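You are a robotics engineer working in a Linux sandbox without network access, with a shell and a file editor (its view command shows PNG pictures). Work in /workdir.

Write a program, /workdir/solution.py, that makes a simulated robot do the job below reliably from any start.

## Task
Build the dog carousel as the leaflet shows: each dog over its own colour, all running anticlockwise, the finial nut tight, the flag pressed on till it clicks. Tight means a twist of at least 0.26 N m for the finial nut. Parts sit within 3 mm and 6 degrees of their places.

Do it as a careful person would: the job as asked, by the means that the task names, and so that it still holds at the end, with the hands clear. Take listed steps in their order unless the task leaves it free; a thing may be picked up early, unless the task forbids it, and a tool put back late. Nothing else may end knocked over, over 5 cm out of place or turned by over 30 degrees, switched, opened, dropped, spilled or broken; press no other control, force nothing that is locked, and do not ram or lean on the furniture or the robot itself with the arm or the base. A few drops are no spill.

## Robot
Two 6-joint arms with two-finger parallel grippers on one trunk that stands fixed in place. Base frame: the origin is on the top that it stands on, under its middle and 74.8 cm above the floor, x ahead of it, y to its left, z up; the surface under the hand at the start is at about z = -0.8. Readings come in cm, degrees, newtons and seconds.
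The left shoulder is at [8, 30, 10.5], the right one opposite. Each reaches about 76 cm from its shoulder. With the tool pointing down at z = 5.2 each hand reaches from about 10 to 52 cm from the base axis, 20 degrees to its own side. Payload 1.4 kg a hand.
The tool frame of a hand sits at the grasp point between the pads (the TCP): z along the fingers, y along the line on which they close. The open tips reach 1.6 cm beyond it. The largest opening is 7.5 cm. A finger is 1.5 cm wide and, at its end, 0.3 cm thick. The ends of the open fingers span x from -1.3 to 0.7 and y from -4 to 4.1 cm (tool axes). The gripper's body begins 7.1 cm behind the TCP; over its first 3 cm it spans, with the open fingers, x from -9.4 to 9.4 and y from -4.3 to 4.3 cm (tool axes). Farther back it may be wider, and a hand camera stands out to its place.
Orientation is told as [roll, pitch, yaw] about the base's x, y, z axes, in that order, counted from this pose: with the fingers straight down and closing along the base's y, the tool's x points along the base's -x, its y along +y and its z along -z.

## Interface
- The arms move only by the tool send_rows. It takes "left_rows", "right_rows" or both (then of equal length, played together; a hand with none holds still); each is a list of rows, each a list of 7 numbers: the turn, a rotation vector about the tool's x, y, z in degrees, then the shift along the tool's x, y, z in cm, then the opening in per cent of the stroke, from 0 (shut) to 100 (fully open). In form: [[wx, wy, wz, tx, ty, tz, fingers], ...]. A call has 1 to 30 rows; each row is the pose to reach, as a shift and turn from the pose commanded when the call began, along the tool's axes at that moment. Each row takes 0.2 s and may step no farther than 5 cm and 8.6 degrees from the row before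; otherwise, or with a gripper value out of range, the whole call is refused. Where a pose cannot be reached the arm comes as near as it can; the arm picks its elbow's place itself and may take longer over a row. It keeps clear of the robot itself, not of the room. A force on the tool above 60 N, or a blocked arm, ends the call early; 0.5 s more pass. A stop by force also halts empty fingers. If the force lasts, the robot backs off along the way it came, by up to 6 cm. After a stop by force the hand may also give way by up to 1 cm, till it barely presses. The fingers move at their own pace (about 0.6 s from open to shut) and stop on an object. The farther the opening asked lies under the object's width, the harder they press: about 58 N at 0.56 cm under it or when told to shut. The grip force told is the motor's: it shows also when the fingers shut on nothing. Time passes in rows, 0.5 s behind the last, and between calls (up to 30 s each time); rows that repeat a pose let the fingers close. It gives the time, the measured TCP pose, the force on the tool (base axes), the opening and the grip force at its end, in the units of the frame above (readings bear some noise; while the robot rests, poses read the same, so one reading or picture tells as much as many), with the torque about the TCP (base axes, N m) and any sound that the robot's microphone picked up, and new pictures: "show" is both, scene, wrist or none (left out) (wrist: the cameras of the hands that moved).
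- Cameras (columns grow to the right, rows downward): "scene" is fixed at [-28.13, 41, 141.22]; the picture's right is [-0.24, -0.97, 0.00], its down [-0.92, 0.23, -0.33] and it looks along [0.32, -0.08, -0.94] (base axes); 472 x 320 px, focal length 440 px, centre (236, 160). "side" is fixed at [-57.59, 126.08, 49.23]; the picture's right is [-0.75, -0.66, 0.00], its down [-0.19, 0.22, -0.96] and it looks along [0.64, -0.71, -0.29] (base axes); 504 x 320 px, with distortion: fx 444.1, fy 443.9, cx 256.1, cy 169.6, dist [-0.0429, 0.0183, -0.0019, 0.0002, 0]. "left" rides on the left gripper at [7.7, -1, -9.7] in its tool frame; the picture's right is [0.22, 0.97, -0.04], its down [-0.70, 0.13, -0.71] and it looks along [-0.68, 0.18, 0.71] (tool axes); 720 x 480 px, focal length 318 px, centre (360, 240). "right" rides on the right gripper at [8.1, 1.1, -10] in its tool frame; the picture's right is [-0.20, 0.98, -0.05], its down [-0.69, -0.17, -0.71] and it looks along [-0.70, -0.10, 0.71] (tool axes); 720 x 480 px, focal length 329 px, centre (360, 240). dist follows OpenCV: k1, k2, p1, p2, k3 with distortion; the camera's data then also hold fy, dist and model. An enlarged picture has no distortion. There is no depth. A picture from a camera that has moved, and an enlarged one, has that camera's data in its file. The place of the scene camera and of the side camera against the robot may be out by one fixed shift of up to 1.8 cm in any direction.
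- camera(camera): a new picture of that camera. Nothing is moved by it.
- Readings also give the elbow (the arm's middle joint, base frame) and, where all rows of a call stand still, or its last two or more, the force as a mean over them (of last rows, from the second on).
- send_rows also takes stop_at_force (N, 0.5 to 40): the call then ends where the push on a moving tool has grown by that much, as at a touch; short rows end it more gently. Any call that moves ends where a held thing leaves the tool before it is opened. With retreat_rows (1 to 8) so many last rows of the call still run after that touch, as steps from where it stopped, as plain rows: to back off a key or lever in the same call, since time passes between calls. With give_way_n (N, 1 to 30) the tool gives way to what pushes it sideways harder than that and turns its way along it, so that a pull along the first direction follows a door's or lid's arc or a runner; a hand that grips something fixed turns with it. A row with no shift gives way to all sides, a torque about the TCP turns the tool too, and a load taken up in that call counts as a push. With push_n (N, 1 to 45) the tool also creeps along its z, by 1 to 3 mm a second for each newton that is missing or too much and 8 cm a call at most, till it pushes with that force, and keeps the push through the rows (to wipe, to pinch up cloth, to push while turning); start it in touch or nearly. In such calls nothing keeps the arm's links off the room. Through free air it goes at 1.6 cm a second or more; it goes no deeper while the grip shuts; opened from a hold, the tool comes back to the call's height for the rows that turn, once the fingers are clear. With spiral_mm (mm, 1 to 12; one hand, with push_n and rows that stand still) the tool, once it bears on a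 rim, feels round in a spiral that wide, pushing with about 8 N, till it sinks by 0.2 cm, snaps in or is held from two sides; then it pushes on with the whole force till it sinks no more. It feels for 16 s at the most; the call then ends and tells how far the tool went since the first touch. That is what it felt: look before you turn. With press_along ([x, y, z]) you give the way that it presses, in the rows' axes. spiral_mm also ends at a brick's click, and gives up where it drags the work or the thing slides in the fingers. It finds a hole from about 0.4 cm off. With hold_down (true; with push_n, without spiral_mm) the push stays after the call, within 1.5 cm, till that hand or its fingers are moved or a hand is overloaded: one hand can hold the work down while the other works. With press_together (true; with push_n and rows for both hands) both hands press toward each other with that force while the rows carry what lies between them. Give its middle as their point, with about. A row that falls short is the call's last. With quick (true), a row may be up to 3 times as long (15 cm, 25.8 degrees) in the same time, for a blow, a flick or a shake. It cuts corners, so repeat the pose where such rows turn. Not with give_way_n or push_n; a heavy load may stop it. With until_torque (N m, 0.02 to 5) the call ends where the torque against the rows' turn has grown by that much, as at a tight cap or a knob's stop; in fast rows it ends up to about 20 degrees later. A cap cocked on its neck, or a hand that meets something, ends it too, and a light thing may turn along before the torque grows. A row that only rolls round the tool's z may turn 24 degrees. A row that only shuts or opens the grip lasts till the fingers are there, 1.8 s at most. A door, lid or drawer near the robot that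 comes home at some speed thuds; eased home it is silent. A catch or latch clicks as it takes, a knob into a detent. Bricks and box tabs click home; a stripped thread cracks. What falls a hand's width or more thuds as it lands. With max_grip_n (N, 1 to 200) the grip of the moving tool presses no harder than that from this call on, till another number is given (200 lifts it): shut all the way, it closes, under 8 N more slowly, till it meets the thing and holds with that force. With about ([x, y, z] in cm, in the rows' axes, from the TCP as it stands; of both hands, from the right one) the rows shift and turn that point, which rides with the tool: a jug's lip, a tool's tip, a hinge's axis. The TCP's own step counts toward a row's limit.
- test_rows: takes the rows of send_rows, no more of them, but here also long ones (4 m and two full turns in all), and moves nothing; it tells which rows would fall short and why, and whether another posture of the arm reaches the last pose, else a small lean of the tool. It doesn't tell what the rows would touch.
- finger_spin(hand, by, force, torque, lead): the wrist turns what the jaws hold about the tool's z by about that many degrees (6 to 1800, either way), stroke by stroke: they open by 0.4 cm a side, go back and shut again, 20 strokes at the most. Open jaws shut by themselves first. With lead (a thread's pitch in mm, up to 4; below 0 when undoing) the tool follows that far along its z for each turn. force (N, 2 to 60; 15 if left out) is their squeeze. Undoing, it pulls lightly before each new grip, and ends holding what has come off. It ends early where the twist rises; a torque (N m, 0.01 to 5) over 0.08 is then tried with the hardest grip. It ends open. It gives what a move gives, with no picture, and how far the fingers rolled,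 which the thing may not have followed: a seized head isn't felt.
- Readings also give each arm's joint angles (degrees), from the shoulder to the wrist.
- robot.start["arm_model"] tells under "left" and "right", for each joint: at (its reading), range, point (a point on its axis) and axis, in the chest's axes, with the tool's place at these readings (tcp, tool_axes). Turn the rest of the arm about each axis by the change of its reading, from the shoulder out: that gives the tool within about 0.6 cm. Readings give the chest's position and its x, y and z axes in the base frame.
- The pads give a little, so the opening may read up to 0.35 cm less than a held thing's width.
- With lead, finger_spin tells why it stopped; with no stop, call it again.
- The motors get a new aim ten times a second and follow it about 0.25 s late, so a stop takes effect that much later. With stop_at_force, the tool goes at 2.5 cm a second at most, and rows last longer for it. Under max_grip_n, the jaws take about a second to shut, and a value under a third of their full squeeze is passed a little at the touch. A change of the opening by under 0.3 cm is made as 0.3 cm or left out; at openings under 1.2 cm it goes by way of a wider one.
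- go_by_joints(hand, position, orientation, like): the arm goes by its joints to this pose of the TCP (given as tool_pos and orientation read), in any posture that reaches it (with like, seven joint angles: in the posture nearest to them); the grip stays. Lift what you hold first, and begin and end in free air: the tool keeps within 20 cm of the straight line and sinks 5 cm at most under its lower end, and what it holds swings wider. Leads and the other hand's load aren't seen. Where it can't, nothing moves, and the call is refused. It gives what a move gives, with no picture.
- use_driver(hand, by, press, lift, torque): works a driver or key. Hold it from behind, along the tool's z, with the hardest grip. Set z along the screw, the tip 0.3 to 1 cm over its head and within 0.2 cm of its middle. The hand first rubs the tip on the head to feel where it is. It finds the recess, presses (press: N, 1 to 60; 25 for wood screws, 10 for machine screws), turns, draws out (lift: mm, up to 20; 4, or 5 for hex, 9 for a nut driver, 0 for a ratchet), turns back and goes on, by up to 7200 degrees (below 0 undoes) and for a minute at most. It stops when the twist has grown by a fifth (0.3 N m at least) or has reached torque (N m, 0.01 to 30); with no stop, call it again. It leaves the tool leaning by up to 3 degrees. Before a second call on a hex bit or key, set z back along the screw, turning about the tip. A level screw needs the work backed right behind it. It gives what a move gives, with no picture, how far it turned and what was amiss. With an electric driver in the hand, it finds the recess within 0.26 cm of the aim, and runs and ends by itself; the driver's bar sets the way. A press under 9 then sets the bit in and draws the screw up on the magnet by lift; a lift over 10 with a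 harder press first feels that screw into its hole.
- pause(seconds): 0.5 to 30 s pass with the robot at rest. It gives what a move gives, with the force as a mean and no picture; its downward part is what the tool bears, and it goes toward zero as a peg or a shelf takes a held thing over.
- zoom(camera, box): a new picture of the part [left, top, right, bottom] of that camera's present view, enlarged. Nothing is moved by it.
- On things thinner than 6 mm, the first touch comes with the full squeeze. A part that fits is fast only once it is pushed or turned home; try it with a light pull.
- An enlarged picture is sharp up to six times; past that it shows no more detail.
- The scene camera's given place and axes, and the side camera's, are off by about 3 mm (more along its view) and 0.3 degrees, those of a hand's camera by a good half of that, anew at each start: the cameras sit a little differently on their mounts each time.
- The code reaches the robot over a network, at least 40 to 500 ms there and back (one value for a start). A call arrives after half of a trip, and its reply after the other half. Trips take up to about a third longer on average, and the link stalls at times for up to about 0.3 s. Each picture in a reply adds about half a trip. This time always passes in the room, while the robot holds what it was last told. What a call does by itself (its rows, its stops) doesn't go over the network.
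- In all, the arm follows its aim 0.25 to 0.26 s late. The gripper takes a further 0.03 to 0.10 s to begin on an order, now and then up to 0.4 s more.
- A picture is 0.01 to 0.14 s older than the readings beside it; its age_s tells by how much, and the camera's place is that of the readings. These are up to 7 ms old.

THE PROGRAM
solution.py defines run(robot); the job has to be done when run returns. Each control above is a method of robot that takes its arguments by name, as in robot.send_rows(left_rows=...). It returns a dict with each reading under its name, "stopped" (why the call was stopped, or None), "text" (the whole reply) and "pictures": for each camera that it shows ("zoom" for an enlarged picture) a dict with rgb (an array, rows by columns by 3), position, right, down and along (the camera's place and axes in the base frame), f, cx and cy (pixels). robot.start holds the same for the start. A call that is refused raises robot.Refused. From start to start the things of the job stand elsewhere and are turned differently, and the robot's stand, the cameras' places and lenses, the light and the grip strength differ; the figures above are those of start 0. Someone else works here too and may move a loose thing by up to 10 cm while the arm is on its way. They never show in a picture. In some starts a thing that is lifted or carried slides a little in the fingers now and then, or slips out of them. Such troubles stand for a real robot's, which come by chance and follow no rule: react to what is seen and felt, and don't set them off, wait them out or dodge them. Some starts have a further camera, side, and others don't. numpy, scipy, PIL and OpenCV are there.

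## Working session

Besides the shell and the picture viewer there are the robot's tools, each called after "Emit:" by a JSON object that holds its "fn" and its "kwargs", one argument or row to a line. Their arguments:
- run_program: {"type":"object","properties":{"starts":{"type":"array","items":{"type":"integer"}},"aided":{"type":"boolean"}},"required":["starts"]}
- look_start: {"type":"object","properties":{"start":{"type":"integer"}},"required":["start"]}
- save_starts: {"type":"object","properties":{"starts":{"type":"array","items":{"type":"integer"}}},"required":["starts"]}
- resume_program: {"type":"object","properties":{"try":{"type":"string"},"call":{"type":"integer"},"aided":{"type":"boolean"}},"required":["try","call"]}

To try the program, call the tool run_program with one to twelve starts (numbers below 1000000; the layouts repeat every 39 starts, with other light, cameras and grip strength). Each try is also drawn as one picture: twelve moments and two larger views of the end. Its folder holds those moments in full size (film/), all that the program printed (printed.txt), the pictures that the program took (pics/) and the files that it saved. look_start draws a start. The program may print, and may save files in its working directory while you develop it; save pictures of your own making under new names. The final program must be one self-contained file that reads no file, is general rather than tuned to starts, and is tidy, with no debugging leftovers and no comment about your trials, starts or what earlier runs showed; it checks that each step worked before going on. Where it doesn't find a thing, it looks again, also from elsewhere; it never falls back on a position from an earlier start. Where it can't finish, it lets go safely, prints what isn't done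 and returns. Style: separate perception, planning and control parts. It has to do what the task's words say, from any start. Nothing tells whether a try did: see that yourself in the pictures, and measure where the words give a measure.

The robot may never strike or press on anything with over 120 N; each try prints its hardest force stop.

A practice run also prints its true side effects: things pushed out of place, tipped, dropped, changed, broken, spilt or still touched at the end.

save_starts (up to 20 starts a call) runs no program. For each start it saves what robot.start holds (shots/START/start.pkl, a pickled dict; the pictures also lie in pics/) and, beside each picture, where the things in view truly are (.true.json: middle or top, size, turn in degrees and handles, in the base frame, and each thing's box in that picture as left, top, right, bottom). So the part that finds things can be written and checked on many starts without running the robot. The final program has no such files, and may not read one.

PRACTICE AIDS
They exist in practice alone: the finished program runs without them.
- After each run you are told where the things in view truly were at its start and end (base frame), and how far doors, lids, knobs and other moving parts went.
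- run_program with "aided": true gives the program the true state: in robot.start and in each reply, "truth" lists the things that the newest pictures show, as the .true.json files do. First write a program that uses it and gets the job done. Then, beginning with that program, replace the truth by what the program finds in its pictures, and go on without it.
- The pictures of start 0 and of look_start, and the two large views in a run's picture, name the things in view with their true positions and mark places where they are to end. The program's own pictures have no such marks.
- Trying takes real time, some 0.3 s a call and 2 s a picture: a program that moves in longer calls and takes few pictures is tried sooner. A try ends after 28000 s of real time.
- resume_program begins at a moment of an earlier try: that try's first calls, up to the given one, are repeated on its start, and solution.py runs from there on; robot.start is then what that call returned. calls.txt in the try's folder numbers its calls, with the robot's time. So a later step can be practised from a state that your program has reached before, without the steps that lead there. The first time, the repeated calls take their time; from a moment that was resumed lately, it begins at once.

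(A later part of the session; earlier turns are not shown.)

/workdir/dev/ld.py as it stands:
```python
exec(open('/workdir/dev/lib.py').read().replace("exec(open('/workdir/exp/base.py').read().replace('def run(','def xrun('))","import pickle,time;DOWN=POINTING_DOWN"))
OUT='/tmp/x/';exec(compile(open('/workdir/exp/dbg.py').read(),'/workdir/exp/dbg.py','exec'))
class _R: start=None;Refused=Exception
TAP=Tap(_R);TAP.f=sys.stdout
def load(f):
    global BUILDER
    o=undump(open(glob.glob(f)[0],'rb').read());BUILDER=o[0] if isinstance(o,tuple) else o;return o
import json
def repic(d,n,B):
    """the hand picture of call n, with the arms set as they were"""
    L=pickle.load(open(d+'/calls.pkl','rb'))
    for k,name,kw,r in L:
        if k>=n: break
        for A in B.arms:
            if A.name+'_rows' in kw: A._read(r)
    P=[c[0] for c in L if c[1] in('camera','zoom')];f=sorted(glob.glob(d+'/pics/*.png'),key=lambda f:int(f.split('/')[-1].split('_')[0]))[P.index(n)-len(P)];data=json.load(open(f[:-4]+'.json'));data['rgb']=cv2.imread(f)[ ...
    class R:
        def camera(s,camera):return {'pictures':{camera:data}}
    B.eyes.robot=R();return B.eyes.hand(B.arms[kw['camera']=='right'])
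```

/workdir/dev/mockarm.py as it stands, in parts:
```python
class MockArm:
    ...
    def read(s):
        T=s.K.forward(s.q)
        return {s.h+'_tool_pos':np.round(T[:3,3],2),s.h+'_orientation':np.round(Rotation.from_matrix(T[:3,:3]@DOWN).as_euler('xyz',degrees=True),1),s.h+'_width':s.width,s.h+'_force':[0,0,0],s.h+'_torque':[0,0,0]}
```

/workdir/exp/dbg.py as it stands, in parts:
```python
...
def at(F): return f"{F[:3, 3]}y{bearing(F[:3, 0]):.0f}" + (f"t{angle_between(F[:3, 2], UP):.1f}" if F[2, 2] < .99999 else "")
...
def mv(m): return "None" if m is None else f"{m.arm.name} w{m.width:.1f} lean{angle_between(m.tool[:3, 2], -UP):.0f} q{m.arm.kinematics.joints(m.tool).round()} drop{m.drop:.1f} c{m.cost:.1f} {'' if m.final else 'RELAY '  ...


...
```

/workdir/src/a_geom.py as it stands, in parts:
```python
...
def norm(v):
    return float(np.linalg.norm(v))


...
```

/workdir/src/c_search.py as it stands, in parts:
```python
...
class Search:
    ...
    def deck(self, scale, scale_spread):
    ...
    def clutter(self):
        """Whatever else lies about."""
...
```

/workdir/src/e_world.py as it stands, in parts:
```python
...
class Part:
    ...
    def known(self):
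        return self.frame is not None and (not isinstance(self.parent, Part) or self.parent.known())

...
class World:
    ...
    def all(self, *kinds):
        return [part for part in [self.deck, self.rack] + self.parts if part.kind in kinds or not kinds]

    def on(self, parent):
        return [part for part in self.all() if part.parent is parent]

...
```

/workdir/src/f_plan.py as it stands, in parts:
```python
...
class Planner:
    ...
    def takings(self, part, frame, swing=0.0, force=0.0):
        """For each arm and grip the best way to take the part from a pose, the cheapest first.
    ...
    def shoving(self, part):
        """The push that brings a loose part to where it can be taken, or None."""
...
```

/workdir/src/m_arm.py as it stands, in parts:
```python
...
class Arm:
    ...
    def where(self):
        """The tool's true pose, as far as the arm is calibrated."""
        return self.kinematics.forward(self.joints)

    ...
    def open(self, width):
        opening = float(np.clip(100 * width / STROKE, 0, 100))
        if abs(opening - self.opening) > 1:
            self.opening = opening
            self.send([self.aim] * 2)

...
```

```bash
cd /workdir && dev/lg m/3 'TROUBLE|LOSE|plan |find' 170 | tail -24 | head -8; cat > /tmp/a7.py <<'E'
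exec(open('/workdir/dev/ld.py').read())
B=load(sorted(glob.glob('m/3/k*_blue.pk'))[0]);P=B.planner;W=B.world;d=W.all('blue')[0]
print(at(W.deck.where()),at(d.where()),[(b.frame[:3,3].round(),b.half) for b in W.fixtures+W.clutter[1:]])
print([(p.kind,p.where()[:2,3].round()) for p in W.on(None) if p.known() and norm(p.where()[:3,3]-d.where()[:3,3])<16])
print(P.takings(d,d.where()),mv(P.shoving(d)))
W.clutter=W.clutter[:1];print(mv(P.shoving(d)))
W.clutter=[];print(mv(P.shoving(d)))
E
export OMP_NUM_THREADS=1; python3 /tmp/a7.py | sed -E 's/array//g;s/ +/ /g;s/\[ /[/g'
```

```text
940 find blue None
943 find blue None
947 find blue None
951 find blue None
954 find blue None
958 find blue None
958 !! TROUBLE the blue dog is not to be found
973 find blue None
[40.28 53.5 0.4 ]y156 [33.77 32.49 0.4 ]y101 [(([69., 55., 13.]), ([2., 22., 15.])), (([64., 109., 12.]), ([4., 6., 15.])), (([64., 121., 12.]), ([4., 6., 15.])), (([64., 133., 12.]), ([4., 6., 15.])), (([64., 145., 12.]), ([4., 6., 15.]))]
[('blue', ([34., 32.])), ('green', ([39., 36.])), ('orange', ([28., 28.])), ('roof', ([48., 29.]))]
[Move(arm=<__main__.Arm object at 0x7f0076c99400>, tool=([[-0.18, 0.98, 0.03, 33.7 ],
 [0.97, 0.19, -0.17, 32.87],
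 [-0.17, -0. , -0.98, 2.73],
 [0. , 0. , 0. , 1. ]]), hold=([[0.98, 0. , -0.17, 0.02],
 [-0. , -1. , -0. , -0. ],
 [-0.17, -0. , -0.98, 2.36],
 [0. , 0. , 0. , 1. ]]), width=np.float64(1.1802587247633627), cost=0.34447978344622227, target=None, drop=0.0, final=True, push=None), Move(arm=<__main__.Arm object at 0x7f0076c99400>, tool=([[-0.18, 0.98, 0.05, 33.68],
 [0.94, 0.19, -0.27, 32.97],
 [-0.28, 0. , -0.96, 2.74],
 [0. , 0. , 0. , 1. ]]), hold=([[0.96, 0. , -0.28, 0.17],
 [-0. , -1. , 0. , -0. ],
 [-0.28, -0. , -0.96, 2.39],
 [0. , 0. , 0. , 1. ]]), width=np.float64(1.1802587247633627), cost=0.38589774524890985, target=None, drop=0.0, final=True, push=None), Move(arm=<__main__.Arm object at 0x7f0076c99400>, tool=([[-0.19, 0.98, 0.01, 33.72],
 [0.98, 0.19, -0.07, 32.76],
 [-0.07, -0. , -1. , 2.76],
 [0. , 0. , 0. , 1. ]]), hold=([[1. , 0. , -0.07, -0.11],
 [-0. , -1. , -0. , 0. ],
 [-0.07, -0. , -1. , 2.38],
 [0. , 0. , 0. , 1. ]]), width=np.float64(1.1802587247633627), cost=0.3997558032208126, target=None, drop=0.0, final=True, push=None), Move(arm=<__main__.Arm object at 0x7f0076c99400>, tool=([[0.18, -0.98, -0.03, 33.84],
 [-0.97, -0.19, 0.17, 32.11],
 [-0.17, -0. , -0.98, 2.73],
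 [0. , 0. , 0. , 1. ]]), hold=([[-0.98, -0. , -0.17, 0.02],
 [0. , 1. , -0. , 0. ],
 [0.17, 0. , -0.98, 2.36],
 [0. , 0. , 0. , 1. ]]), width=np.float64(1.1802587247633627), cost=0.4142639594275838, target=None, drop=0.0, final=True, push=None), Move(arm=<__main__.Arm object at 0x7f0076c99400>, tool=([[-0.19, 0.98, -0.01, 33.74],
 [0.98, 0.19, 0.03, 32.65],
 [0.03, -0. , -1. , 2.78],
 [0. , 0. , 0. , 1. ]]), hold=([[1. , 0. , 0.03, -0.24],
 [-0. , -1. , -0. , -0. ],
 [0.03, 0. , -1. , 2.38],
 [0. , 0. , 0. , 1. ]]), width=np.float64(1.1802587247633627), cost=0.4562298770502926, target=None, drop=0.0, final=True, push=None), Move(arm=<__main__.Arm object at 0x7f0076c99400>, tool=([[0.18, -0.98, -0.05, 33.86],
 [-0.94, -0.19, 0.27, 32. ],
 [-0.28, 0. , -0.96, 2.74],
 [0. , 0. , 0. , 1. ]]), hold=([[-0.96, -0. , -0.28, 0.17],
 [0. , 1. , 0. , 0. ],
 [0.28, 0. , -0.96, 2.39],
 [0. , 0. , 0. , 1. ]]), width=np.float64(1.1802587247633627), cost=0.45697365395018136, target=None, drop=0.0, final=True, push=None), Move(arm=<__main__.Arm object at 0x7f0076c99400>, tool=([[0.19, -0.98, -0.01, 33.82],
 [-0.98, -0.19, 0.07, 32.22],
 [-0.07, -0. , -1. , 2.76],
 [0. , 0. , 0. , 1. ]]), hold=([[-1. , -0. , -0.07, -0.11],
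 [0. , 1. , -0. , 0. ],
 [0.07, 0. , -1. , 2.38],
 [0. , 0. , 0. , 1. ]]), width=np.float64(1.1802587247633627), cost=0.46823044521639545, target=None, drop=0.0, final=True, push=None), Move(arm=<__main__.Arm object at 0x7f0076c99400>, tool=([[-0.17, 0.98, 0.07, 33.66],
 [0.91, 0.19, -0.37, 33.07],
 [-0.37, -0. , -0.93, 2.73],
 [0. , 0. , 0. , 1. ]]), hold=([[0.93, 0. , -0.37, 0.32],
 [-0. , -1. , -0. , 0. ],
 [-0.37, -0. , -0.93, 2.38],
 [0. , 0. , 0. , 1. ]]), width=np.float64(1.1802587247633627), cost=0.4762632913524245, target=None, drop=0.0, final=True, push=None), Move(arm=<__main__.Arm object at 0x7f0076c99400>, tool=([[-0.19, 0.98, -0.03, 33.76],
 [0.97, 0.19, 0.14, 32.53],
 [0.14, 0. , -0.99, 2.8 ],
 [0. , 0. , 0. , 1. ]]), hold=([[0.99, 0. , 0.14, -0.38],
 [-0. , -1. , 0. , -0. ],
 [0.14, 0. , -0.99, 2.37],
 [0. , 0. , 0. , 1. ]]), width=np.float64(1.1802587247633627), cost=0.5143200521545408, target=None, drop=0.0, final=True, push=None), Move(arm=<__main__.Arm object at 0x7f0076c99400>, tool=([[0.19, -0.98, 0.01, 33.8 ],
 [-0.98, -0.19, -0.03, 32.33],
 [0.03, -0. , -1. , 2.78],
 [0. , 0. , 0. , 1. ]]), hold=([[-1. , -0. , 0.03, -0.24],
 [0. , 1. , -0. , 0. ],
 [-0.03, -0. , -1. , 2.38],
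 [0. , 0. , 0. , 1. ]]), width=np.float64(1.1802587247633627), cost=0.5234874836431948, target=None, drop=0.0, final=True, push=None), Move(arm=<__main__.Arm object at 0x7f0076c99400>, tool=([[0.17, -0.98, -0.07, 33.88],
 [-0.91, -0.19, 0.37, 31.9 ],
 [-0.37, -0. , -0.93, 2.73],
 [0. , 0. , 0. , 1. ]]), hold=([[-0.93, -0. , -0.37, 0.32],
 [0. , 1. , -0. , 0. ],
 [0.37, 0. , -0.93, 2.38],
 [0. , 0. , 0. , 1. ]]), width=np.float64(1.1802587247633627), cost=0.5485338766569783, target=None, drop=0.0, final=True, push=None), Move(arm=<__main__.Arm object at 0x7f0076c99400>, tool=([[-0.18, 0.98, -0.05, 33.78],
 [0.95, 0.19, 0.24, 32.42],
 [0.24, -0. , -0.97, 2.81],
 [0. , 0. , 0. , 1. ]]), hold=([[0.97, 0. , 0.24, -0.51],
 [-0. , -1. , -0. , 0. ],
 [0.24, 0. , -0.97, 2.36],
 [0. , 0. , 0. , 1. ]]), width=np.float64(1.1802587247633627), cost=0.5723326929351575, target=None, drop=0.0, final=True, push=None), Move(arm=<__main__.Arm object at 0x7f0076c99400>, tool=([[0.19, -0.98, 0.03, 33.78],
 [-0.97, -0.19, -0.14, 32.44],
 [0.14, 0. , -0.99, 2.8 ],
 [0. , 0. , 0. , 1. ]]), hold=([[-0.99, -0. , 0.14, -0.38],
 [0. , 1. , 0. , 0. ],
 [-0.14, -0. , -0.99, 2.37],
 [0. , 0. , 0. , 1. ]]), width=np.float64(1.1802587247633627), cost=0.5806318852500229, target=None, drop=0.0, final=True, push=None), Move(arm=<__main__.Arm object at 0x7f0076c99400>, tool=([[-0.17, 0.98, 0.09, 33.64],
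 [0.87, 0.19, -0.46, 33.17],
 [-0.47, -0. , -0.88, 2.7 ],
 [0. , 0. , 0. , 1. ]]), hold=([[0.88, 0. , -0.47, 0.47],
 [-0. , -1. , -0. , 0. ],
 [-0.47, -0. , -0.88, 2.36],
 [0. , 0. , 0. , 1. ]]), width=np.float64(1.1802587247633627), cost=0.620889369350778, target=None, drop=0.0, final=True, push=None), Move(arm=<__main__.Arm object at 0x7f0076c99400>, tool=([[-0.18, 0.98, -0.06, 33.8 ],
 [0.92, 0.19, 0.34, 32.3 ],
 [0.34, -0. , -0.94, 2.84],
 [0. , 0. , 0. , 1. ]]), hold=([[0.94, 0. , 0.34, -0.66],
 [-0. , -1. , -0. , -0. ],
 [0.34, 0. , -0.94, 2.36],
 [0. , 0. , 0. , 1. ]]), width=np.float64(1.1802587247633627), cost=0.6300882692581119, target=None, drop=0.0, final=True, push=None), Move(arm=<__main__.Arm object at 0x7f0076c99400>, tool=([[0.18, -0.98, 0.05, 33.75],
 [-0.95, -0.19, -0.24, 32.56],
 [0.24, -0. , -0.97, 2.81],
 [0. , 0. , 0. , 1. ]]), hold=([[-0.97, -0. , 0.24, -0.51],
 [0. , 1. , -0. , 0. ],
 [-0.24, -0. , -0.97, 2.36],
 [0. , 0. , 0. , 1. ]]), width=np.float64(1.1802587247633627), cost=0.6378705627723037, target=None, drop=0.0, final=True, push=None), Move(arm=<__main__.Arm object at 0x7f0076c99400>, tool=([[-0.17, 0.98, -0.08, 33.83],
 [0.88, 0.19, 0.43, 32.19],
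 [0.44, -0. , -0.9 , 2.85],
 [0. , 0. , 0. , 1. ]]), hold=([[0.9 , 0. , 0.44, -0.8 ],
 [-0. , -1. , -0. , -0. ],
 [0.44, 0. , -0.9 , 2.33],
 [0. , 0. , 0. , 1. ]]), width=np.float64(1.1802587247633627), cost=0.6874067241082429, target=None, drop=0.0, final=True, push=None), Move(arm=<__main__.Arm object at 0x7f0076c99400>, tool=([[0.18, -0.98, 0.06, 33.73],
 [-0.92, -0.19, -0.34, 32.67],
 [0.34, -0. , -0.94, 2.84],
 [0. , 0. , 0. , 1. ]]), hold=([[-0.94, -0. , 0.34, -0.66],
 [0. , 1. , -0. , 0. ],
 [-0.34, -0. , -0.94, 2.36],
 [0. , 0. , 0. , 1. ]]), width=np.float64(1.1802587247633627), cost=0.6949920053331918, target=None, drop=0.0, final=True, push=None), Move(arm=<__main__.Arm object at 0x7f0076c99400>, tool=([[-0.18, 0.98, 0.03, 33.86],
 [0.97, 0.19, -0.17, 32. ],
 [-0.17, -0. , -0.98, 2.73],
 [0. , 0. , 0. , 1. ]]), hold=([[0.98, 0. , -0.17, 0.89],
 [-0. , -1. , -0. , 0. ],
 [-0.17, -0. , -0.98, 2.21],
 [0. , 0. , 0. , 1. ]]), width=np.float64(1.1802587247633627), cost=0.837384810826627, target=None, drop=0.0, final=True, push=None), Move(arm=<__main__.Arm object at 0x7f0076c99400>, tool=([[-0.16, 0.98, -0.1 , 33.85],
 [0.83, 0.19, 0.52, 32.08],
 [0.53, -0. , -0.85, 2.83],
 [0. , 0. , 0. , 1. ]]), hold=([[0.85, 0. , 0.53, -0.94],
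 [-0. , -1. , -0. , -0. ],
 [0.53, 0. , -0.85, 2.28],
 [0. , 0. , 0. , 1. ]]), width=np.float64(1.1802587247633627), cost=0.8422608449733227, target=None, drop=0.0, final=True, push=None), Move(arm=<__main__.Arm object at 0x7f0076c99400>, tool=([[-0.18, 0.98, 0.03, 33.53],
 [0.97, 0.19, -0.17, 33.74],
 [-0.17, -0. , -0.98, 2.73],
 [0. , 0. , 0. , 1. ]]), hold=([[0.98, 0. , -0.17, -0.85],
 [-0. , -1. , -0. , 0. ],
 [-0.17, -0. , -0.98, 2.52],
 [0. , 0. , 0. , 1. ]]), width=np.float64(1.1802587247633627), cost=0.8516435482749551, target=None, drop=0.0, final=True, push=None), Move(arm=<__main__.Arm object at 0x7f0076c99400>, tool=([[-0.18, 0.98, 0.05, 33.84],
 [0.94, 0.19, -0.27, 32.1 ],
 [-0.28, 0. , -0.96, 2.74],
 [0. , 0. , 0. , 1. ]]), hold=([[0.96, 0. , -0.28, 1.02],
 [-0. , -1. , 0. , 0. ],
 [-0.28, -0. , -0.96, 2.14],
 [0. , 0. , 0. , 1. ]]), width=np.float64(1.1802587247633627), cost=0.8784824104669013, target=None, drop=0.0, final=True, push=None), Move(arm=<__main__.Arm object at 0x7f0076c99400>, tool=([[-0.19, 0.98, 0.01, 33.88],
 [0.98, 0.19, -0.07, 31.89],
 [-0.07, -0. , -1. , 2.76],
 [0. , 0. , 0. , 1. ]]), hold=([[1. , 0. , -0.07, 0.77],
 [-0. , -1. , -0. , -0. ],
 [-0.07, -0. , -1. , 2.31],
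 [0. , 0. , 0. , 1. ]]), width=np.float64(1.1802587247633627), cost=0.8929597282222514, target=None, drop=0.0, final=True, push=None), Move(arm=<__main__.Arm object at 0x7f0076c99400>, tool=([[-0.18, 0.98, 0.05, 33.51],
 [0.94, 0.19, -0.27, 33.84],
 [-0.28, 0. , -0.96, 2.74],
 [0. , 0. , 0. , 1. ]]), hold=([[0.96, 0. , -0.28, -0.68],
 [-0. , -1. , 0. , 0. ],
 [-0.28, -0. , -0.96, 2.63],
 [0. , 0. , 0. , 1. ]]), width=np.float64(1.1802587247633627), cost=0.8933507223214903, target=None, drop=0.0, final=True, push=None), Move(arm=<__main__.Arm object at 0x7f0076c99400>, tool=([[-0.19, 0.98, 0.01, 33.55],
 [0.98, 0.19, -0.07, 33.63],
 [-0.07, -0. , -1. , 2.76],
 [0. , 0. , 0. , 1. ]]), hold=([[1. , 0. , -0.07, -0.99],
 [-0. , -1. , -0. , 0. ],
 [-0.07, -0. , -1. , 2.44],
 [0. , 0. , 0. , 1. ]]), width=np.float64(1.1802587247633627), cost=0.9066461931273841, target=None, drop=0.0, final=True, push=None), Move(arm=<__main__.Arm object at 0x7f0076c99400>, tool=([[0.18, -0.98, -0.03, 33.68],
 [-0.97, -0.19, 0.17, 32.98],
 [-0.17, -0. , -0.98, 2.73],
 [0. , 0. , 0. , 1. ]]), hold=([[-0.98, -0. , -0.17, 0.89],
 [0. , 1. , -0. , 0. ],
 [0.17, 0. , -0.98, 2.21],
 [0. , 0. , 0. , 1. ]]), width=np.float64(1.1802587247633627), cost=0.9070309783014463, target=None, drop=0.0, final=True, push=None), Move(arm=<__main__.Arm object at 0x7f0076c99400>, tool=([[0.18, -0.98, -0.03, 34.01],
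 [-0.97, -0.19, 0.17, 31.24],
 [-0.17, -0. , -0.98, 2.73],
 [0. , 0. , 0. , 1. ]]), hold=([[-0.98, -0. , -0.17, -0.85],
 [0. , 1. , -0. , 0. ],
 [0.17, 0. , -0.98, 2.52],
 [0. , 0. , 0. , 1. ]]), width=np.float64(1.1802587247633627), cost=0.9214452739439211, target=None, drop=0.0, final=True, push=None), Move(arm=<__main__.Arm object at 0x7f0076c99400>, tool=([[0.17, -0.98, -0.09, 33.9 ],
 [-0.87, -0.19, 0.46, 31.81],
 [-0.47, -0. , -0.88, 2.7 ],
 [0. , 0. , 0. , 1. ]]), hold=([[-0.88, -0. , -0.47, 0.47],
 [0. , 1. , -0. , 0. ],
 [0.47, 0. , -0.88, 2.36],
 [0. , 0. , 0. , 1. ]]), width=np.float64(1.1802587247633627), cost=0.9440953828991656, target=None, drop=0.0, final=True, push=None), Move(arm=<__main__.Arm object at 0x7f0076c99400>, tool=([[-0.19, 0.98, -0.01, 33.9 ],
 [0.98, 0.19, 0.03, 31.78],
 [0.03, -0. , -1. , 2.78],
 [0. , 0. , 0. , 1. ]]), hold=([[1. , 0. , 0.03, 0.64],
 [-0. , -1. , -0. , -0. ],
 [0.03, 0. , -1. , 2.41],
 [0. , 0. , 0. , 1. ]]), width=np.float64(1.1802587247633627), cost=0.9496989216634077, target=None, drop=0.0, final=True, push=None), Move(arm=<__main__.Arm object at 0x7f0076c99400>, tool=([[0.18, -0.98, -0.05, 33.7 ],
 [-0.94, -0.19, 0.27, 32.87],
 [-0.28, 0. , -0.96, 2.74],
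 [0. , 0. , 0. , 1. ]]), hold=([[-0.96, -0. , -0.28, 1.02],
 [0. , 1. , 0. , 0. ],
 [0.28, 0. , -0.96, 2.14],
 [0. , 0. , 0. , 1. ]]), width=np.float64(1.1802587247633627), cost=0.9497304058758177, target=None, drop=0.0, final=True, push=None), Move(arm=<__main__.Arm object at 0x7f0076c99400>, tool=([[0.19, -0.98, -0.01, 33.65],
 [-0.98, -0.19, 0.07, 33.09],
 [-0.07, -0. , -1. , 2.76],
 [0. , 0. , 0. , 1. ]]), hold=([[-1. , -0. , -0.07, 0.77],
 [0. , 1. , -0. , 0. ],
 [0.07, 0. , -1. , 2.31],
 [0. , 0. , 0. , 1. ]]), width=np.float64(1.1802587247633627), cost=0.9610239045049853, target=None, drop=0.0, final=True, push=None), Move(arm=<__main__.Arm object at 0x7f0076c99400>, tool=([[-0.19, 0.98, -0.01, 33.57],
 [0.98, 0.19, 0.03, 33.51],
 [0.03, -0. , -1. , 2.78],
 [0. , 0. , 0. , 1. ]]), hold=([[1. , 0. , 0.03, -1.13],
 [-0. , -1. , -0. , 0. ],
 [0.03, 0. , -1. , 2.35],
 [0. , 0. , 0. , 1. ]]), width=np.float64(1.1802587247633627), cost=0.9628757454218633, target=None, drop=0.0, final=True, push=None), Move(arm=<__main__.Arm object at 0x7f0076c99400>, tool=([[0.18, -0.98, -0.05, 34.03],
 [-0.94, -0.19, 0.27, 31.13],
 [-0.28, 0. , -0.96, 2.74],
 [0. , 0. , 0. , 1. ]]), hold=([[-0.96, -0. , -0.28, -0.68],
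 [0. , 1. , 0. , 0. ],
 [0.28, 0. , -0.96, 2.63],
 [0. , 0. , 0. , 1. ]]), width=np.float64(1.1802587247633627), cost=0.964127540594367, target=None, drop=0.0, final=True, push=None), Move(arm=<__main__.Arm object at 0x7f0076c99400>, tool=([[-0.17, 0.98, 0.07, 33.82],
 [0.91, 0.19, -0.37, 32.2 ],
 [-0.37, -0. , -0.93, 2.73],
 [0. , 0. , 0. , 1. ]]), hold=([[0.93, 0. , -0.37, 1.14],
 [-0. , -1. , -0. , 0. ],
 [-0.37, -0. , -0.93, 2.05],
 [0. , 0. , 0. , 1. ]]), width=np.float64(1.1802587247633627), cost=0.968508661371982, target=None, drop=0.0, final=True, push=None), Move(arm=<__main__.Arm object at 0x7f0076c99400>, tool=([[0.19, -0.98, -0.01, 33.99],
 [-0.98, -0.19, 0.07, 31.35],
 [-0.07, -0. , -1. , 2.76],
 [0. , 0. , 0. , 1. ]]), hold=([[-1. , -0. , -0.07, -0.99],
 [0. , 1. , -0. , 0. ],
 [0.07, 0. , -1. , 2.44],
 [0. , 0. , 0. , 1. ]]), width=np.float64(1.1802587247633627), cost=0.9754212273061685, target=None, drop=0.0, final=True, push=None), Move(arm=<__main__.Arm object at 0x7f0076c99400>, tool=([[-0.17, 0.98, 0.07, 33.49],
 [0.91, 0.19, -0.37, 33.94],
 [-0.37, -0. , -0.93, 2.73],
 [0. , 0. , 0. , 1. ]]), hold=([[0.93, 0. , -0.37, -0.5 ],
 [-0. , -1. , -0. , 0. ],
 [-0.37, -0. , -0.93, 2.72],
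 [0. , 0. , 0. , 1. ]]), width=np.float64(1.1802587247633627), cost=0.9840167588660886, target=None, drop=0.0, final=True, push=None), Move(arm=<__main__.Arm object at 0x7f0076c99400>, tool=([[-0.19, 0.98, -0.03, 33.93],
 [0.97, 0.19, 0.14, 31.66],
 [0.14, 0. , -0.99, 2.8 ],
 [0. , 0. , 0. , 1. ]]), hold=([[0.99, 0. , 0.14, 0.5 ],
 [-0. , -1. , 0. , -0. ],
 [0.14, 0. , -0.99, 2.49],
 [0. , 0. , 0. , 1. ]]), width=np.float64(1.1802587247633627), cost=1.0080031232709317, target=None, drop=0.0, final=True, push=None), Move(arm=<__main__.Arm object at 0x7f0076c99400>, tool=([[0.19, -0.98, 0.01, 33.63],
< truncated lines 234-269 >
...[[0.19, -0.98, 0.03, 33.61],
 [-0.97, -0.19, -0.14, 33.31],
 [0.14, 0. , -0.99, 2.8 ],
 [0. , 0. , 0. , 1. ]]), hold=([[-0.99, -0. , 0.14, 0.5 ],
 [0. , 1. , 0. , 0. ],
 [-0.14, -0. , -0.99, 2.49],
 [0. , 0. , 0. , 1. ]]), width=np.float64(1.1802587247633627), cost=1.0734713722662683, target=None, drop=0.0, final=True, push=None), Move(arm=<__main__.Arm object at 0x7f0076c99400>, tool=([[-0.18, 0.98, -0.05, 33.62],
 [0.95, 0.19, 0.24, 33.29],
 [0.24, -0. , -0.97, 2.81],
 [0. , 0. , 0. , 1. ]]), hold=([[0.97, 0. , 0.24, -1.37],
 [-0. , -1. , -0. , -0. ],
 [0.24, 0. , -0.97, 2.14],
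 [0. , 0. , 0. , 1. ]]), width=np.float64(1.1802587247633627), cost=1.0786061609568418, target=None, drop=0.0, final=True, push=None), Move(arm=<__main__.Arm object at 0x7f0076c99400>, tool=([[0.19, -0.98, 0.03, 33.94],
 [-0.97, -0.19, -0.14, 31.57],
 [0.14, 0. , -0.99, 2.8 ],
 [0. , 0. , 0. , 1. ]]), hold=([[-0.99, -0. , 0.14, -1.25],
 [0. , 1. , 0. , 0. ],
 [-0.14, -0. , -0.99, 2.24],
 [0. , 0. , 0. , 1. ]]), width=np.float64(1.1802587247633627), cost=1.0878389474641996, target=None, drop=0.0, final=True, push=None), Move(arm=<__main__.Arm object at 0x7f0076c99400>, tool=([[-0.17, 0.98, 0.09, 33.8 ],
 [0.87, 0.19, -0.46, 32.3 ],
 [-0.47, -0. , -0.88, 2.7 ],
 [0. , 0. , 0. , 1. ]]), hold=([[0.88, 0. , -0.47, 1.25],
 [-0. , -1. , -0. , -0. ],
 [-0.47, -0. , -0.88, 1.94],
 [0. , 0. , 0. , 1. ]]), width=np.float64(1.1802587247633627), cost=1.114550751290197, target=None, drop=0.0, final=True, push=None), Move(arm=<__main__.Arm object at 0x7f0076c99400>, tool=([[-0.16, 0.98, 0.1 , 33.62],
 [0.81, 0.19, -0.55, 33.25],
 [-0.56, 0. , -0.83, 2.66],
 [0. , 0. , 0. , 1. ]]), hold=([[0.83, 0. , -0.56, 0.61],
 [-0. , -1. , 0. , 0. ],
 [-0.56, -0. , -0.83, 2.31],
 [0. , 0. , 0. , 1. ]]), width=np.float64(1.1802587247633627), cost=1.1238497101932152, target=None, drop=0.0, final=True, push=None), Move(arm=<__main__.Arm object at 0x7f0076c99400>, tool=([[-0.18, 0.98, -0.06, 33.97],
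 [0.92, 0.19, 0.34, 31.43],
 [0.34, -0. , -0.94, 2.84],
 [0. , 0. , 0. , 1. ]]), hold=([[0.94, 0. , 0.34, 0.17],
 [-0. , -1. , -0. , -0. ],
 [0.34, 0. , -0.94, 2.66],
 [0. , 0. , 0. , 1. ]]), width=np.float64(1.1802587247633627), cost=1.1241398126654008, target=None, drop=0.0, final=True, push=None), Move(arm=<__main__.Arm object at 0x7f0076c99400>, tool=([[-0.17, 0.98, 0.09, 33.47],
 [0.87, 0.19, -0.46, 34.04],
 [-0.47, -0. , -0.88, 2.7 ],
 [0. , 0. , 0. , 1. ]]), hold=([[0.88, 0. , -0.47, -0.31],
 [-0. , -1. , -0. , -0. ],
 [-0.47, -0. , -0.88, 2.77],
 [0. , 0. , 0. , 1. ]]), width=np.float64(1.1802587247633627), cost=1.1263048601284633, target=None, drop=0.0, final=True, push=None), Move(arm=<__main__.Arm object at 0x7f0076c99400>, tool=([[0.18, -0.98, 0.05, 33.59],
 [-0.95, -0.19, -0.24, 33.43],
 [0.24, -0. , -0.97, 2.81],
 [0. , 0. , 0. , 1. ]]), hold=([[-0.97, -0. , 0.24, 0.35],
 [0. , 1. , -0. , 0. ],
 [-0.24, -0. , -0.97, 2.57],
 [0. , 0. , 0. , 1. ]]), width=np.float64(1.1802587247633627), cost=1.1307044857978594, target=None, drop=0.0, final=True, push=None), Move(arm=<__main__.Arm object at 0x7f0076c99400>, tool=([[-0.18, 0.98, -0.06, 33.64],
 [0.92, 0.19, 0.34, 33.17],
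 [0.34, -0. , -0.94, 2.84],
 [0. , 0. , 0. , 1. ]]), hold=([[0.94, 0. , 0.34, -1.49],
 [-0. , -1. , -0. , 0. ],
 [0.34, 0. , -0.94, 2.05],
 [0. , 0. , 0. , 1. ]]), width=np.float64(1.1802587247633627), cost=1.1362012926608456, target=None, drop=0.0, final=True, push=None), Move(arm=<__main__.Arm object at 0x7f0076c99400>, tool=([[0.18, -0.98, 0.05, 33.92],
 [-0.95, -0.19, -0.24, 31.69],
 [0.24, -0. , -0.97, 2.81],
 [0. , 0. , 0. , 1. ]]), hold=([[-0.97, -0. , 0.24, -1.37],
 [0. , 1. , -0. , 0. ],
 [-0.24, -0. , -0.97, 2.14],
 [0. , 0. , 0. , 1. ]]), width=np.float64(1.1802587247633627), cost=1.1451131679492272, target=None, drop=0.0, final=True, push=None), Move(arm=<__main__.Arm object at 0x7f0076c99400>, tool=([[-0.17, 0.98, -0.08, 33.99],
 [0.88, 0.19, 0.43, 31.32],
 [0.44, -0. , -0.9 , 2.85],
 [0. , 0. , 0. , 1. ]]), hold=([[0.9 , 0. , 0.44, -0. ],
 [-0. , -1. , -0. , -0. ],
 [0.44, 0. , -0.9 , 2.72],
 [0. , 0. , 0. , 1. ]]), width=np.float64(1.1802587247633627), cost=1.1816285305341978, target=None, drop=0.0, final=True, push=None), Move(arm=<__main__.Arm object at 0x7f0076c99400>, tool=([[0.18, -0.98, 0.06, 33.57],
 [-0.92, -0.19, -0.34, 33.54],
 [0.34, -0. , -0.94, 2.84],
 [0. , 0. , 0. , 1. ]]), hold=([[-0.94, -0. , 0.34, 0.17],
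 [0. , 1. , -0. , 0. ],
 [-0.34, -0. , -0.94, 2.66],
 [0. , 0. , 0. , 1. ]]), width=np.float64(1.1802587247633627), cost=1.1878002638873373, target=None, drop=0.0, final=True, push=None), Move(arm=<__main__.Arm object at 0x7f0076c99400>, tool=([[-0.17, 0.98, -0.08, 33.66],
 [0.88, 0.19, 0.43, 33.06],
 [0.44, -0. , -0.9 , 2.85],
 [0. , 0. , 0. , 1. ]]), hold=([[0.9 , 0. , 0.44, -1.6 ],
 [-0. , -1. , -0. , 0. ],
 [0.44, 0. , -0.9 , 1.94],
 [0. , 0. , 0. , 1. ]]), width=np.float64(1.1802587247633627), cost=1.1933660563047124, target=None, drop=0.0, final=True, push=None), Move(arm=<__main__.Arm object at 0x7f0076c99400>, tool=([[0.18, -0.98, 0.06, 33.9 ],
 [-0.92, -0.19, -0.34, 31.8 ],
 [0.34, -0. , -0.94, 2.84],
 [0. , 0. , 0. , 1. ]]), hold=([[-0.94, -0. , 0.34, -1.49],
 [0. , 1. , -0. , 0. ],
 [-0.34, -0. , -0.94, 2.05],
 [0. , 0. , 0. , 1. ]]), width=np.float64(1.1802587247633627), cost=1.2022921248122165, target=None, drop=0.0, final=True, push=None), Move(arm=<__main__.Arm object at 0x7f0076c99400>, tool=([[0.17, -0.98, -0.09, 33.73],
 [-0.87, -0.19, 0.46, 32.68],
 [-0.47, -0. , -0.88, 2.7 ],
 [0. , 0. , 0. , 1. ]]), hold=([[-0.88, -0. , -0.47, 1.25],
 [0. , 1. , -0. , -0. ],
 [0.47, 0. , -0.88, 1.94],
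 [0. , 0. , 0. , 1. ]]), width=np.float64(1.1802587247633627), cost=1.265815952388601, target=None, drop=0.0, final=True, push=None), Move(arm=<__main__.Arm object at 0x7f0076c99400>, tool=([[-0.16, 0.98, -0.1 , 34.01],
 [0.83, 0.19, 0.52, 31.21],
 [0.53, -0. , -0.85, 2.83],
 [0. , 0. , 0. , 1. ]]), hold=([[0.85, 0. , 0.53, -0.19],
 [-0. , -1. , -0. , 0. ],
 [0.53, 0. , -0.85, 2.75],
 [0. , 0. , 0. , 1. ]]), width=np.float64(1.1802587247633627), cost=1.3244991590728776, target=None, drop=0.0, final=True, push=None), Move(arm=<__main__.Arm object at 0x7f0076c99400>, tool=([[0.17, -0.98, 0.08, 33.88],
 [-0.88, -0.19, -0.43, 31.91],
 [0.44, -0. , -0.9 , 2.85],
 [0. , 0. , 0. , 1. ]]), hold=([[-0.9 , -0. , 0.44, -1.6 ],
 [0. , 1. , -0. , 0. ],
 [-0.44, -0. , -0.9 , 1.94],
 [0. , 0. , 0. , 1. ]]), width=np.float64(1.1802587247633627), cost=1.3537923605954574, target=None, drop=0.0, final=True, push=None), Move(arm=<__main__.Arm object at 0x7f0076c99400>, tool=([[-0.16, 0.98, -0.1 , 33.68],
 [0.83, 0.19, 0.52, 32.95],
 [0.53, -0. , -0.85, 2.83],
 [0. , 0. , 0. , 1. ]]), hold=([[0.85, 0. , 0.53, -1.69],
 [-0. , -1. , -0. , 0. ],
 [0.53, 0. , -0.85, 1.81],
 [0. , 0. , 0. , 1. ]]), width=np.float64(1.1802587247633627), cost=1.360121591727484, target=None, drop=0.0, final=True, push=None), Move(arm=<__main__.Arm object at 0x7f0076c99400>, tool=([[0.17, -0.98, -0.09, 34.06],
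 [-0.87, -0.19, 0.46, 30.94],
 [-0.47, -0. , -0.88, 2.7 ],
 [0. , 0. , 0. , 1. ]]), hold=([[-0.88, -0. , -0.47, -0.31],
 [0. , 1. , -0. , 0. ],
 [0.47, 0. , -0.88, 2.77],
 [0. , 0. , 0. , 1. ]]), width=np.float64(1.1802587247633627), cost=1.6174699885100512, target=None, drop=0.0, final=True, push=None), Move(arm=<__main__.Arm object at 0x7f0076c99400>, tool=([[-0.16, 0.98, 0.1 , 33.79],
 [0.81, 0.19, -0.55, 32.38],
 [-0.56, 0. , -0.83, 2.66],
 [0. , 0. , 0. , 1. ]]), hold=([[0.83, 0. , -0.56, 1.35],
 [-0. , -1. , 0. , 0. ],
 [-0.56, -0. , -0.83, 1.81],
 [0. , 0. , 0. , 1. ]]), width=np.float64(1.1802587247633627), cost=1.6201704386790394, target=None, drop=0.0, final=True, push=None), Move(arm=<__main__.Arm object at 0x7f0076c99400>, tool=([[-0.16, 0.98, 0.1 , 33.46],
 [0.81, 0.19, -0.55, 34.12],
 [-0.56, 0. , -0.83, 2.66],
 [0. , 0. , 0. , 1. ]]), hold=([[0.83, 0. , -0.56, -0.12],
 [-0. , -1. , 0. , 0. ],
 [-0.56, -0. , -0.83, 2.8 ],
 [0. , 0. , 0. , 1. ]]), width=np.float64(1.1802587247633627), cost=1.6264037093889447, target=None, drop=0.0, final=True, push=None), Move(arm=<__main__.Arm object at 0x7f0076c99400>, tool=([[-0.14, 0.98, 0.12, 33.61],
 [0.75, 0.19, -0.63, 33.33],
 [-0.64, -0. , -0.77, 2.59],
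 [0. , 0. , 0. , 1. ]]), hold=([[0.77, 0. , -0.64, 0.75],
 [-0. , -1. , -0. , 0. ],
 [-0.64, -0. , -0.77, 2.23],
 [0. , 0. , 0. , 1. ]]), width=np.float64(1.1802587247633627), cost=1.7381802577689958, target=None, drop=0.0, final=True, push=None), Move(arm=<__main__.Arm object at 0x7f0076c99400>, tool=([[-0.14, 0.98, 0.12, 33.44],
 [0.75, 0.19, -0.63, 34.2 ],
 [-0.64, -0. , -0.77, 2.59],
 [0. , 0. , 0. , 1. ]]), hold=([[0.77, 0. , -0.64, 0.07],
 [-0. , -1. , -0. , 0. ],
 [-0.64, -0. , -0.77, 2.8 ],
 [0. , 0. , 0. , 1. ]]), width=np.float64(1.1802587247633627), cost=2.2380138123503803, target=None, drop=0.0, final=True, push=None), Move(arm=<__main__.Arm object at 0x7f0076c99400>, tool=([[-0.14, 0.98, 0.12, 33.77],
 [0.75, 0.19, -0.63, 32.46],
 [-0.64, -0. , -0.77, 2.59],
 [0. , 0. , 0. , 1. ]]), hold=([[0.77, 0. , -0.64, 1.43],
 [-0. , -1. , -0. , 0. ],
 [-0.64, -0. , -0.77, 1.66],
 [0. , 0. , 0. , 1. ]]), width=np.float64(1.1802587247633627), cost=2.2380409545966913, target=None, drop=0.0, final=True, push=None), Move(arm=<__main__.Arm object at 0x7f0076c99400>, tool=([[-0.13, 0.98, 0.13, 33.59],
 [0.68, 0.19, -0.71, 33.4 ],
 [-0.72, -0. , -0.69, 2.51],
 [0. , 0. , 0. , 1. ]]), hold=([[0.69, 0. , -0.72, 0.87],
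 [-0. , -1. , -0. , 0. ],
 [-0.72, -0. , -0.69, 2.14],
 [0. , 0. , 0. , 1. ]]), width=np.float64(1.1802587247633627), cost=2.484331489564104, target=None, drop=0.0, final=True, push=None), Move(arm=<__main__.Arm object at 0x7f0076c99400>, tool=([[-0.97, -0.19, 0.17, 33.36],
 [-0.18, 0.98, 0.03, 32.58],
 [-0.17, -0. , -0.98, 3.62],
 [0. , 0. , 0. , 1. ]]), hold=([[0. , 0.98, -0.17, 0.18],
 [1. , 0. , -0. , -0.17],
 [-0. , -0.17, -0.98, 3.24],
 [0. , 0. , 0. , 1. ]]), width=np.float64(4.799718814037675), cost=2.556115537701176, target=None, drop=0.0, final=True, push=None), Move(arm=<__main__.Arm object at 0x7f0076c99400>, tool=([[-0.94, -0.19, 0.27, 33.25],
 [-0.18, 0.98, 0.05, 32.56],
 [-0.28, 0. , -0.96, 3.63],
 [0. , 0. , 0. , 1. ]]), hold=([[0. , 0.96, -0.28, 0.41],
 [1. , 0. , 0. , -0.17],
 [-0. , -0.28, -0.96, 3.24],
 [0. , 0. , 0. , 1. ]]), width=np.float64(4.799718814037675), cost=2.5816761128123242, target=None, drop=0.0, final=True, push=None), Move(arm=<__main__.Arm object at 0x7f0076c99400>, tool=([[-0.98, -0.19, 0.07, 33.47],
 [-0.19, 0.98, 0.01, 32.6 ],
 [-0.07, 0. , -1. , 3.65],
 [0. , 0. , 0. , 1. ]]), hold=([[0. , 1. , -0.07, -0.05],
 [1. , 0. , 0. , -0.17],
 [-0. , -0.07, -1. , 3.26],
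 [0. , 0. , 0. , 1. ]]), width=np.float64(4.799718814037675), cost=2.6264977329920356, target=None, drop=0.0, final=True, push=None), Move(arm=<__main__.Arm object at 0x7f0076c99400>, tool=([[-0.91, -0.19, 0.37, 33.15],
 [-0.17, 0.98, 0.07, 32.54],
 [-0.37, 0. , -0.93, 3.62],
 [0. , 0. , 0. , 1. ]]), hold=([[0. , 0.93, -0.37, 0.65],
 [1. , 0. , 0. , -0.17],
 [-0. , -0.37, -0.93, 3.21],
 [0. , 0. , 0. , 1. ]]), width=np.float64(4.799718814037675), cost=2.655144566741299, target=None, drop=0.0, final=True, push=None), Move(arm=<__main__.Arm object at 0x7f0076c99400>, tool=([[-0.98, -0.19, -0.03, 33.58],
 [-0.19, 0.98, -0.01, 32.62],
 [0.03, 0. , -1. , 3.67],
 [0. , 0. , 0. , 1. ]]), hold=([[0. , 1. , 0.03, -0.28],
 [1. , 0. , 0. , -0.17],
 [0. , 0.03, -1. , 3.26],
 [0. , 0. , 0. , 1. ]]), width=np.float64(4.799718814037675), cost=2.6969189614757143, target=None, drop=0.0, final=True, push=None), Move(arm=<__main__.Arm object at 0x7f0076c99400>, tool=([[-0.97, -0.19, -0.14, 33.69],
 [-0.19, 0.98, -0.03, 32.64],
 [0.14, -0. , -0.99, 3.68],
 [0. , 0. , 0. , 1. ]]), hold=([[0. , 0.99, 0.14, -0.5 ],
 [1. , 0. , -0. , -0.17],
 [0. , 0.14, -0.99, 3.24],
 [0. , 0. , 0. , 1. ]]), width=np.float64(4.799718814037675), cost=2.767433522093746, target=None, drop=0.0, final=True, push=None), Move(arm=<__main__.Arm object at 0x7f0076c99400>, tool=([[-0.13, 0.98, 0.13, 33.76],
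 [0.68, 0.19, -0.71, 32.53],
 [-0.72, -0. , -0.69, 2.51],
 [0. , 0. , 0. , 1. ]]), hold=([[0.69, 0. , -0.72, 1.49],
 [-0. , -1. , -0. , 0. ],
 [-0.72, -0. , -0.69, 1.5 ],
 [0. , 0. , 0. , 1. ]]), width=np.float64(1.1802587247633627), cost=2.849732005439096, target=None, drop=0.0, final=True, push=None), Move(arm=<__main__.Arm object at 0x7f0076c99400>, tool=([[-0.87, -0.19, 0.46, 33.06],
 [-0.17, 0.98, 0.09, 32.52],
 [-0.47, 0. , -0.88, 3.59],
 [0. , 0. , 0. , 1. ]]), hold=([[0. , 0.88, -0.47, 0.88],
 [1. , 0. , 0. , -0.17],
 [-0. , -0.47, -0.88, 3.14],
 [0. , 0. , 0. , 1. ]]), width=np.float64(4.799718814037675), cost=2.884532578491066, target=None, drop=0.0, final=True, push=None), Move(arm=<__main__.Arm object at 0x7f0076c99400>, tool=([[-0.95, -0.19, -0.24, 33.81],
 [-0.18, 0.98, -0.05, 32.66],
 [0.24, -0. , -0.97, 3.7 ],
 [0. , 0. , 0. , 1. ]]), hold=([[0. , 0.97, 0.24, -0.73],
 [1. , 0. , -0. , -0.17],
 [0. , 0.24, -0.97, 3.22],
 [0. , 0. , 0. , 1. ]]), width=np.float64(4.799718814037675), cost=3.034771710676206, target=None, drop=0.0, final=True, push=None), Move(arm=<__main__.Arm object at 0x7f0076c99400>, tool=([[-0.13, 0.98, 0.13, 33.43],
 [0.68, 0.19, -0.71, 34.27],
 [-0.72, -0. , -0.69, 2.51],
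 [0. , 0. , 0. , 1. ]]), hold=([[0.69, 0. , -0.72, 0.26],
 [-0. , -1. , -0. , 0. ],
 [-0.72, -0. , -0.69, 2.77],
 [0. , 0. , 0. , 1. ]]), width=np.float64(1.1802587247633627), cost=3.1962053419347374, target=None, drop=0.0, final=True, push=None), Move(arm=<__main__.Arm object at 0x7f0076c99400>, tool=([[-0.81, -0.19, 0.55, 32.97],
 [-0.16, 0.98, 0.1 , 32.5 ],
 [-0.56, 0. , -0.83, 3.54],
 [0. , 0. , 0. , 1. ]]), hold=([[0. , 0.83, -0.56, 1.11],
 [1. , 0. , 0. , -0.17],
 [0. , -0.56, -0.83, 3.04],
 [0. , 0. , 0. , 1. ]]), width=np.float64(4.799718814037675), cost=3.441163393939925, target=None, drop=0.0, final=True, push=None), Move(arm=<__main__.Arm object at 0x7f0076c99400>, tool=([[-0.75, -0.19, 0.63, 32.89],
 [-0.14, 0.98, 0.12, 32.49],
 [-0.64, -0. , -0.77, 3.48],
 [0. , 0. , 0. , 1. ]]), hold=([[0. , 0.77, -0.64, 1.32],
 [1. , 0. , -0. , -0.17],
 [-0. , -0.64, -0.77, 2.91],
 [0. , 0. , 0. , 1. ]]), width=np.float64(4.799718814037675), cost=4.117122954592646, target=None, drop=0.0, final=True, push=None), Move(arm=<__main__.Arm object at 0x7f0076c99400>, tool=([[-0.68, -0.19, 0.71, 32.82],
 [-0.13, 0.98, 0.13, 32.48],
 [-0.72, -0. , -0.69, 3.4 ],
 [0. , 0. , 0. , 1. ]]), hold=([[0. , 0.69, -0.72, 1.51],
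 [1. , 0. , -0. , -0.17],
 [-0. , -0.72, -0.69, 2.75],
 [0. , 0. , 0. , 1. ]]), width=np.float64(4.799718814037675), cost=4.792351052950406, target=None, drop=0.0, final=True, push=None)] left w0.0 lean20 q[-15. 5. 125. 38. 77. -14.] drop0.0 c-2.6 PUSH [-0. -5. 0.]
left w0.0 lean20 q[-15. 5. 125. 38. 77. -14.] drop0.0 c-2.6 PUSH [-0. -5. 0.]
left w0.0 lean20 q[-15. 5. 125. 38. 77. -14.] drop0.0 c-2.6 PUSH [-0. -5. 0.]
```

```bash
cd /workdir && ls && wc -l src/*.py && dev/lg m/3 'TROUBLE|LOSE|ADVANCE' 200 | head -60
```

```text
dev
exp
m
pics
runs
shots
solution.py
src
start0
v
   187 src/a_geom.py
   216 src/b_shapes.py
   378 src/c_fit.py
   257 src/c_search.py
   348 src/c_vision.py
   253 src/d_space.py
   123 src/e_world.py
   317 src/f_plan.py
    79 src/g_views.py
   193 src/m_arm.py
   114 src/n_mover.py
   150 src/o_scout.py
   410 src/p_build.py
  3025 total
93 == ADVANCE foot 
148 == ADVANCE foot deck
148 == ADVANCE column 
202 == ADVANCE column deck
202 == ADVANCE pole rack
244 == ADVANCE pole deck
244 == ADVANCE pole rack
285 == ADVANCE pole deck
285 == ADVANCE pole rack
330 == ADVANCE pole deck
330 == ADVANCE pole rack
385 == ADVANCE pole deck
385 == ADVANCE pole rack
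432 == ADVANCE pole deck
432 == ADVANCE pole rack
476 == ADVANCE pole deck
476 == ADVANCE blue 
526 !! TROUBLE the blue dog is not seen in its place
528 == ADVANCE blue deck
538 !! LOSE blue confirm 
628 !! TROUBLE the blue dog is not to be found
630 == ADVANCE blue 
722 !! TROUBLE the blue dog is not to be found
724 == ADVANCE blue 
850 !! TROUBLE the blue dog is not to be found
852 == ADVANCE blue 
958 !! TROUBLE the blue dog is not to be found
960 == ADVANCE blue 
1008 == ADVANCE blue 
1008 !! TROUBLE the hands have no way to handle the blue dog
1010 == ADVANCE blue 
1017 !! TROUBLE the hands have no way to handle the blue dog
1019 == ADVANCE blue 
1026 !! TROUBLE the hands have no way to handle the blue dog
1028 == ADVANCE blue 
1034 !! TROUBLE the hands have no way to handle the blue dog
1036 == ADVANCE blue 
1043 !! TROUBLE the hands have no way to handle the blue dog
1045 == ADVANCE blue 
1052 !! TROUBLE the hands have no way to handle the blue dog
1054 !! TROUBLE the blue dog could not be mounted
```

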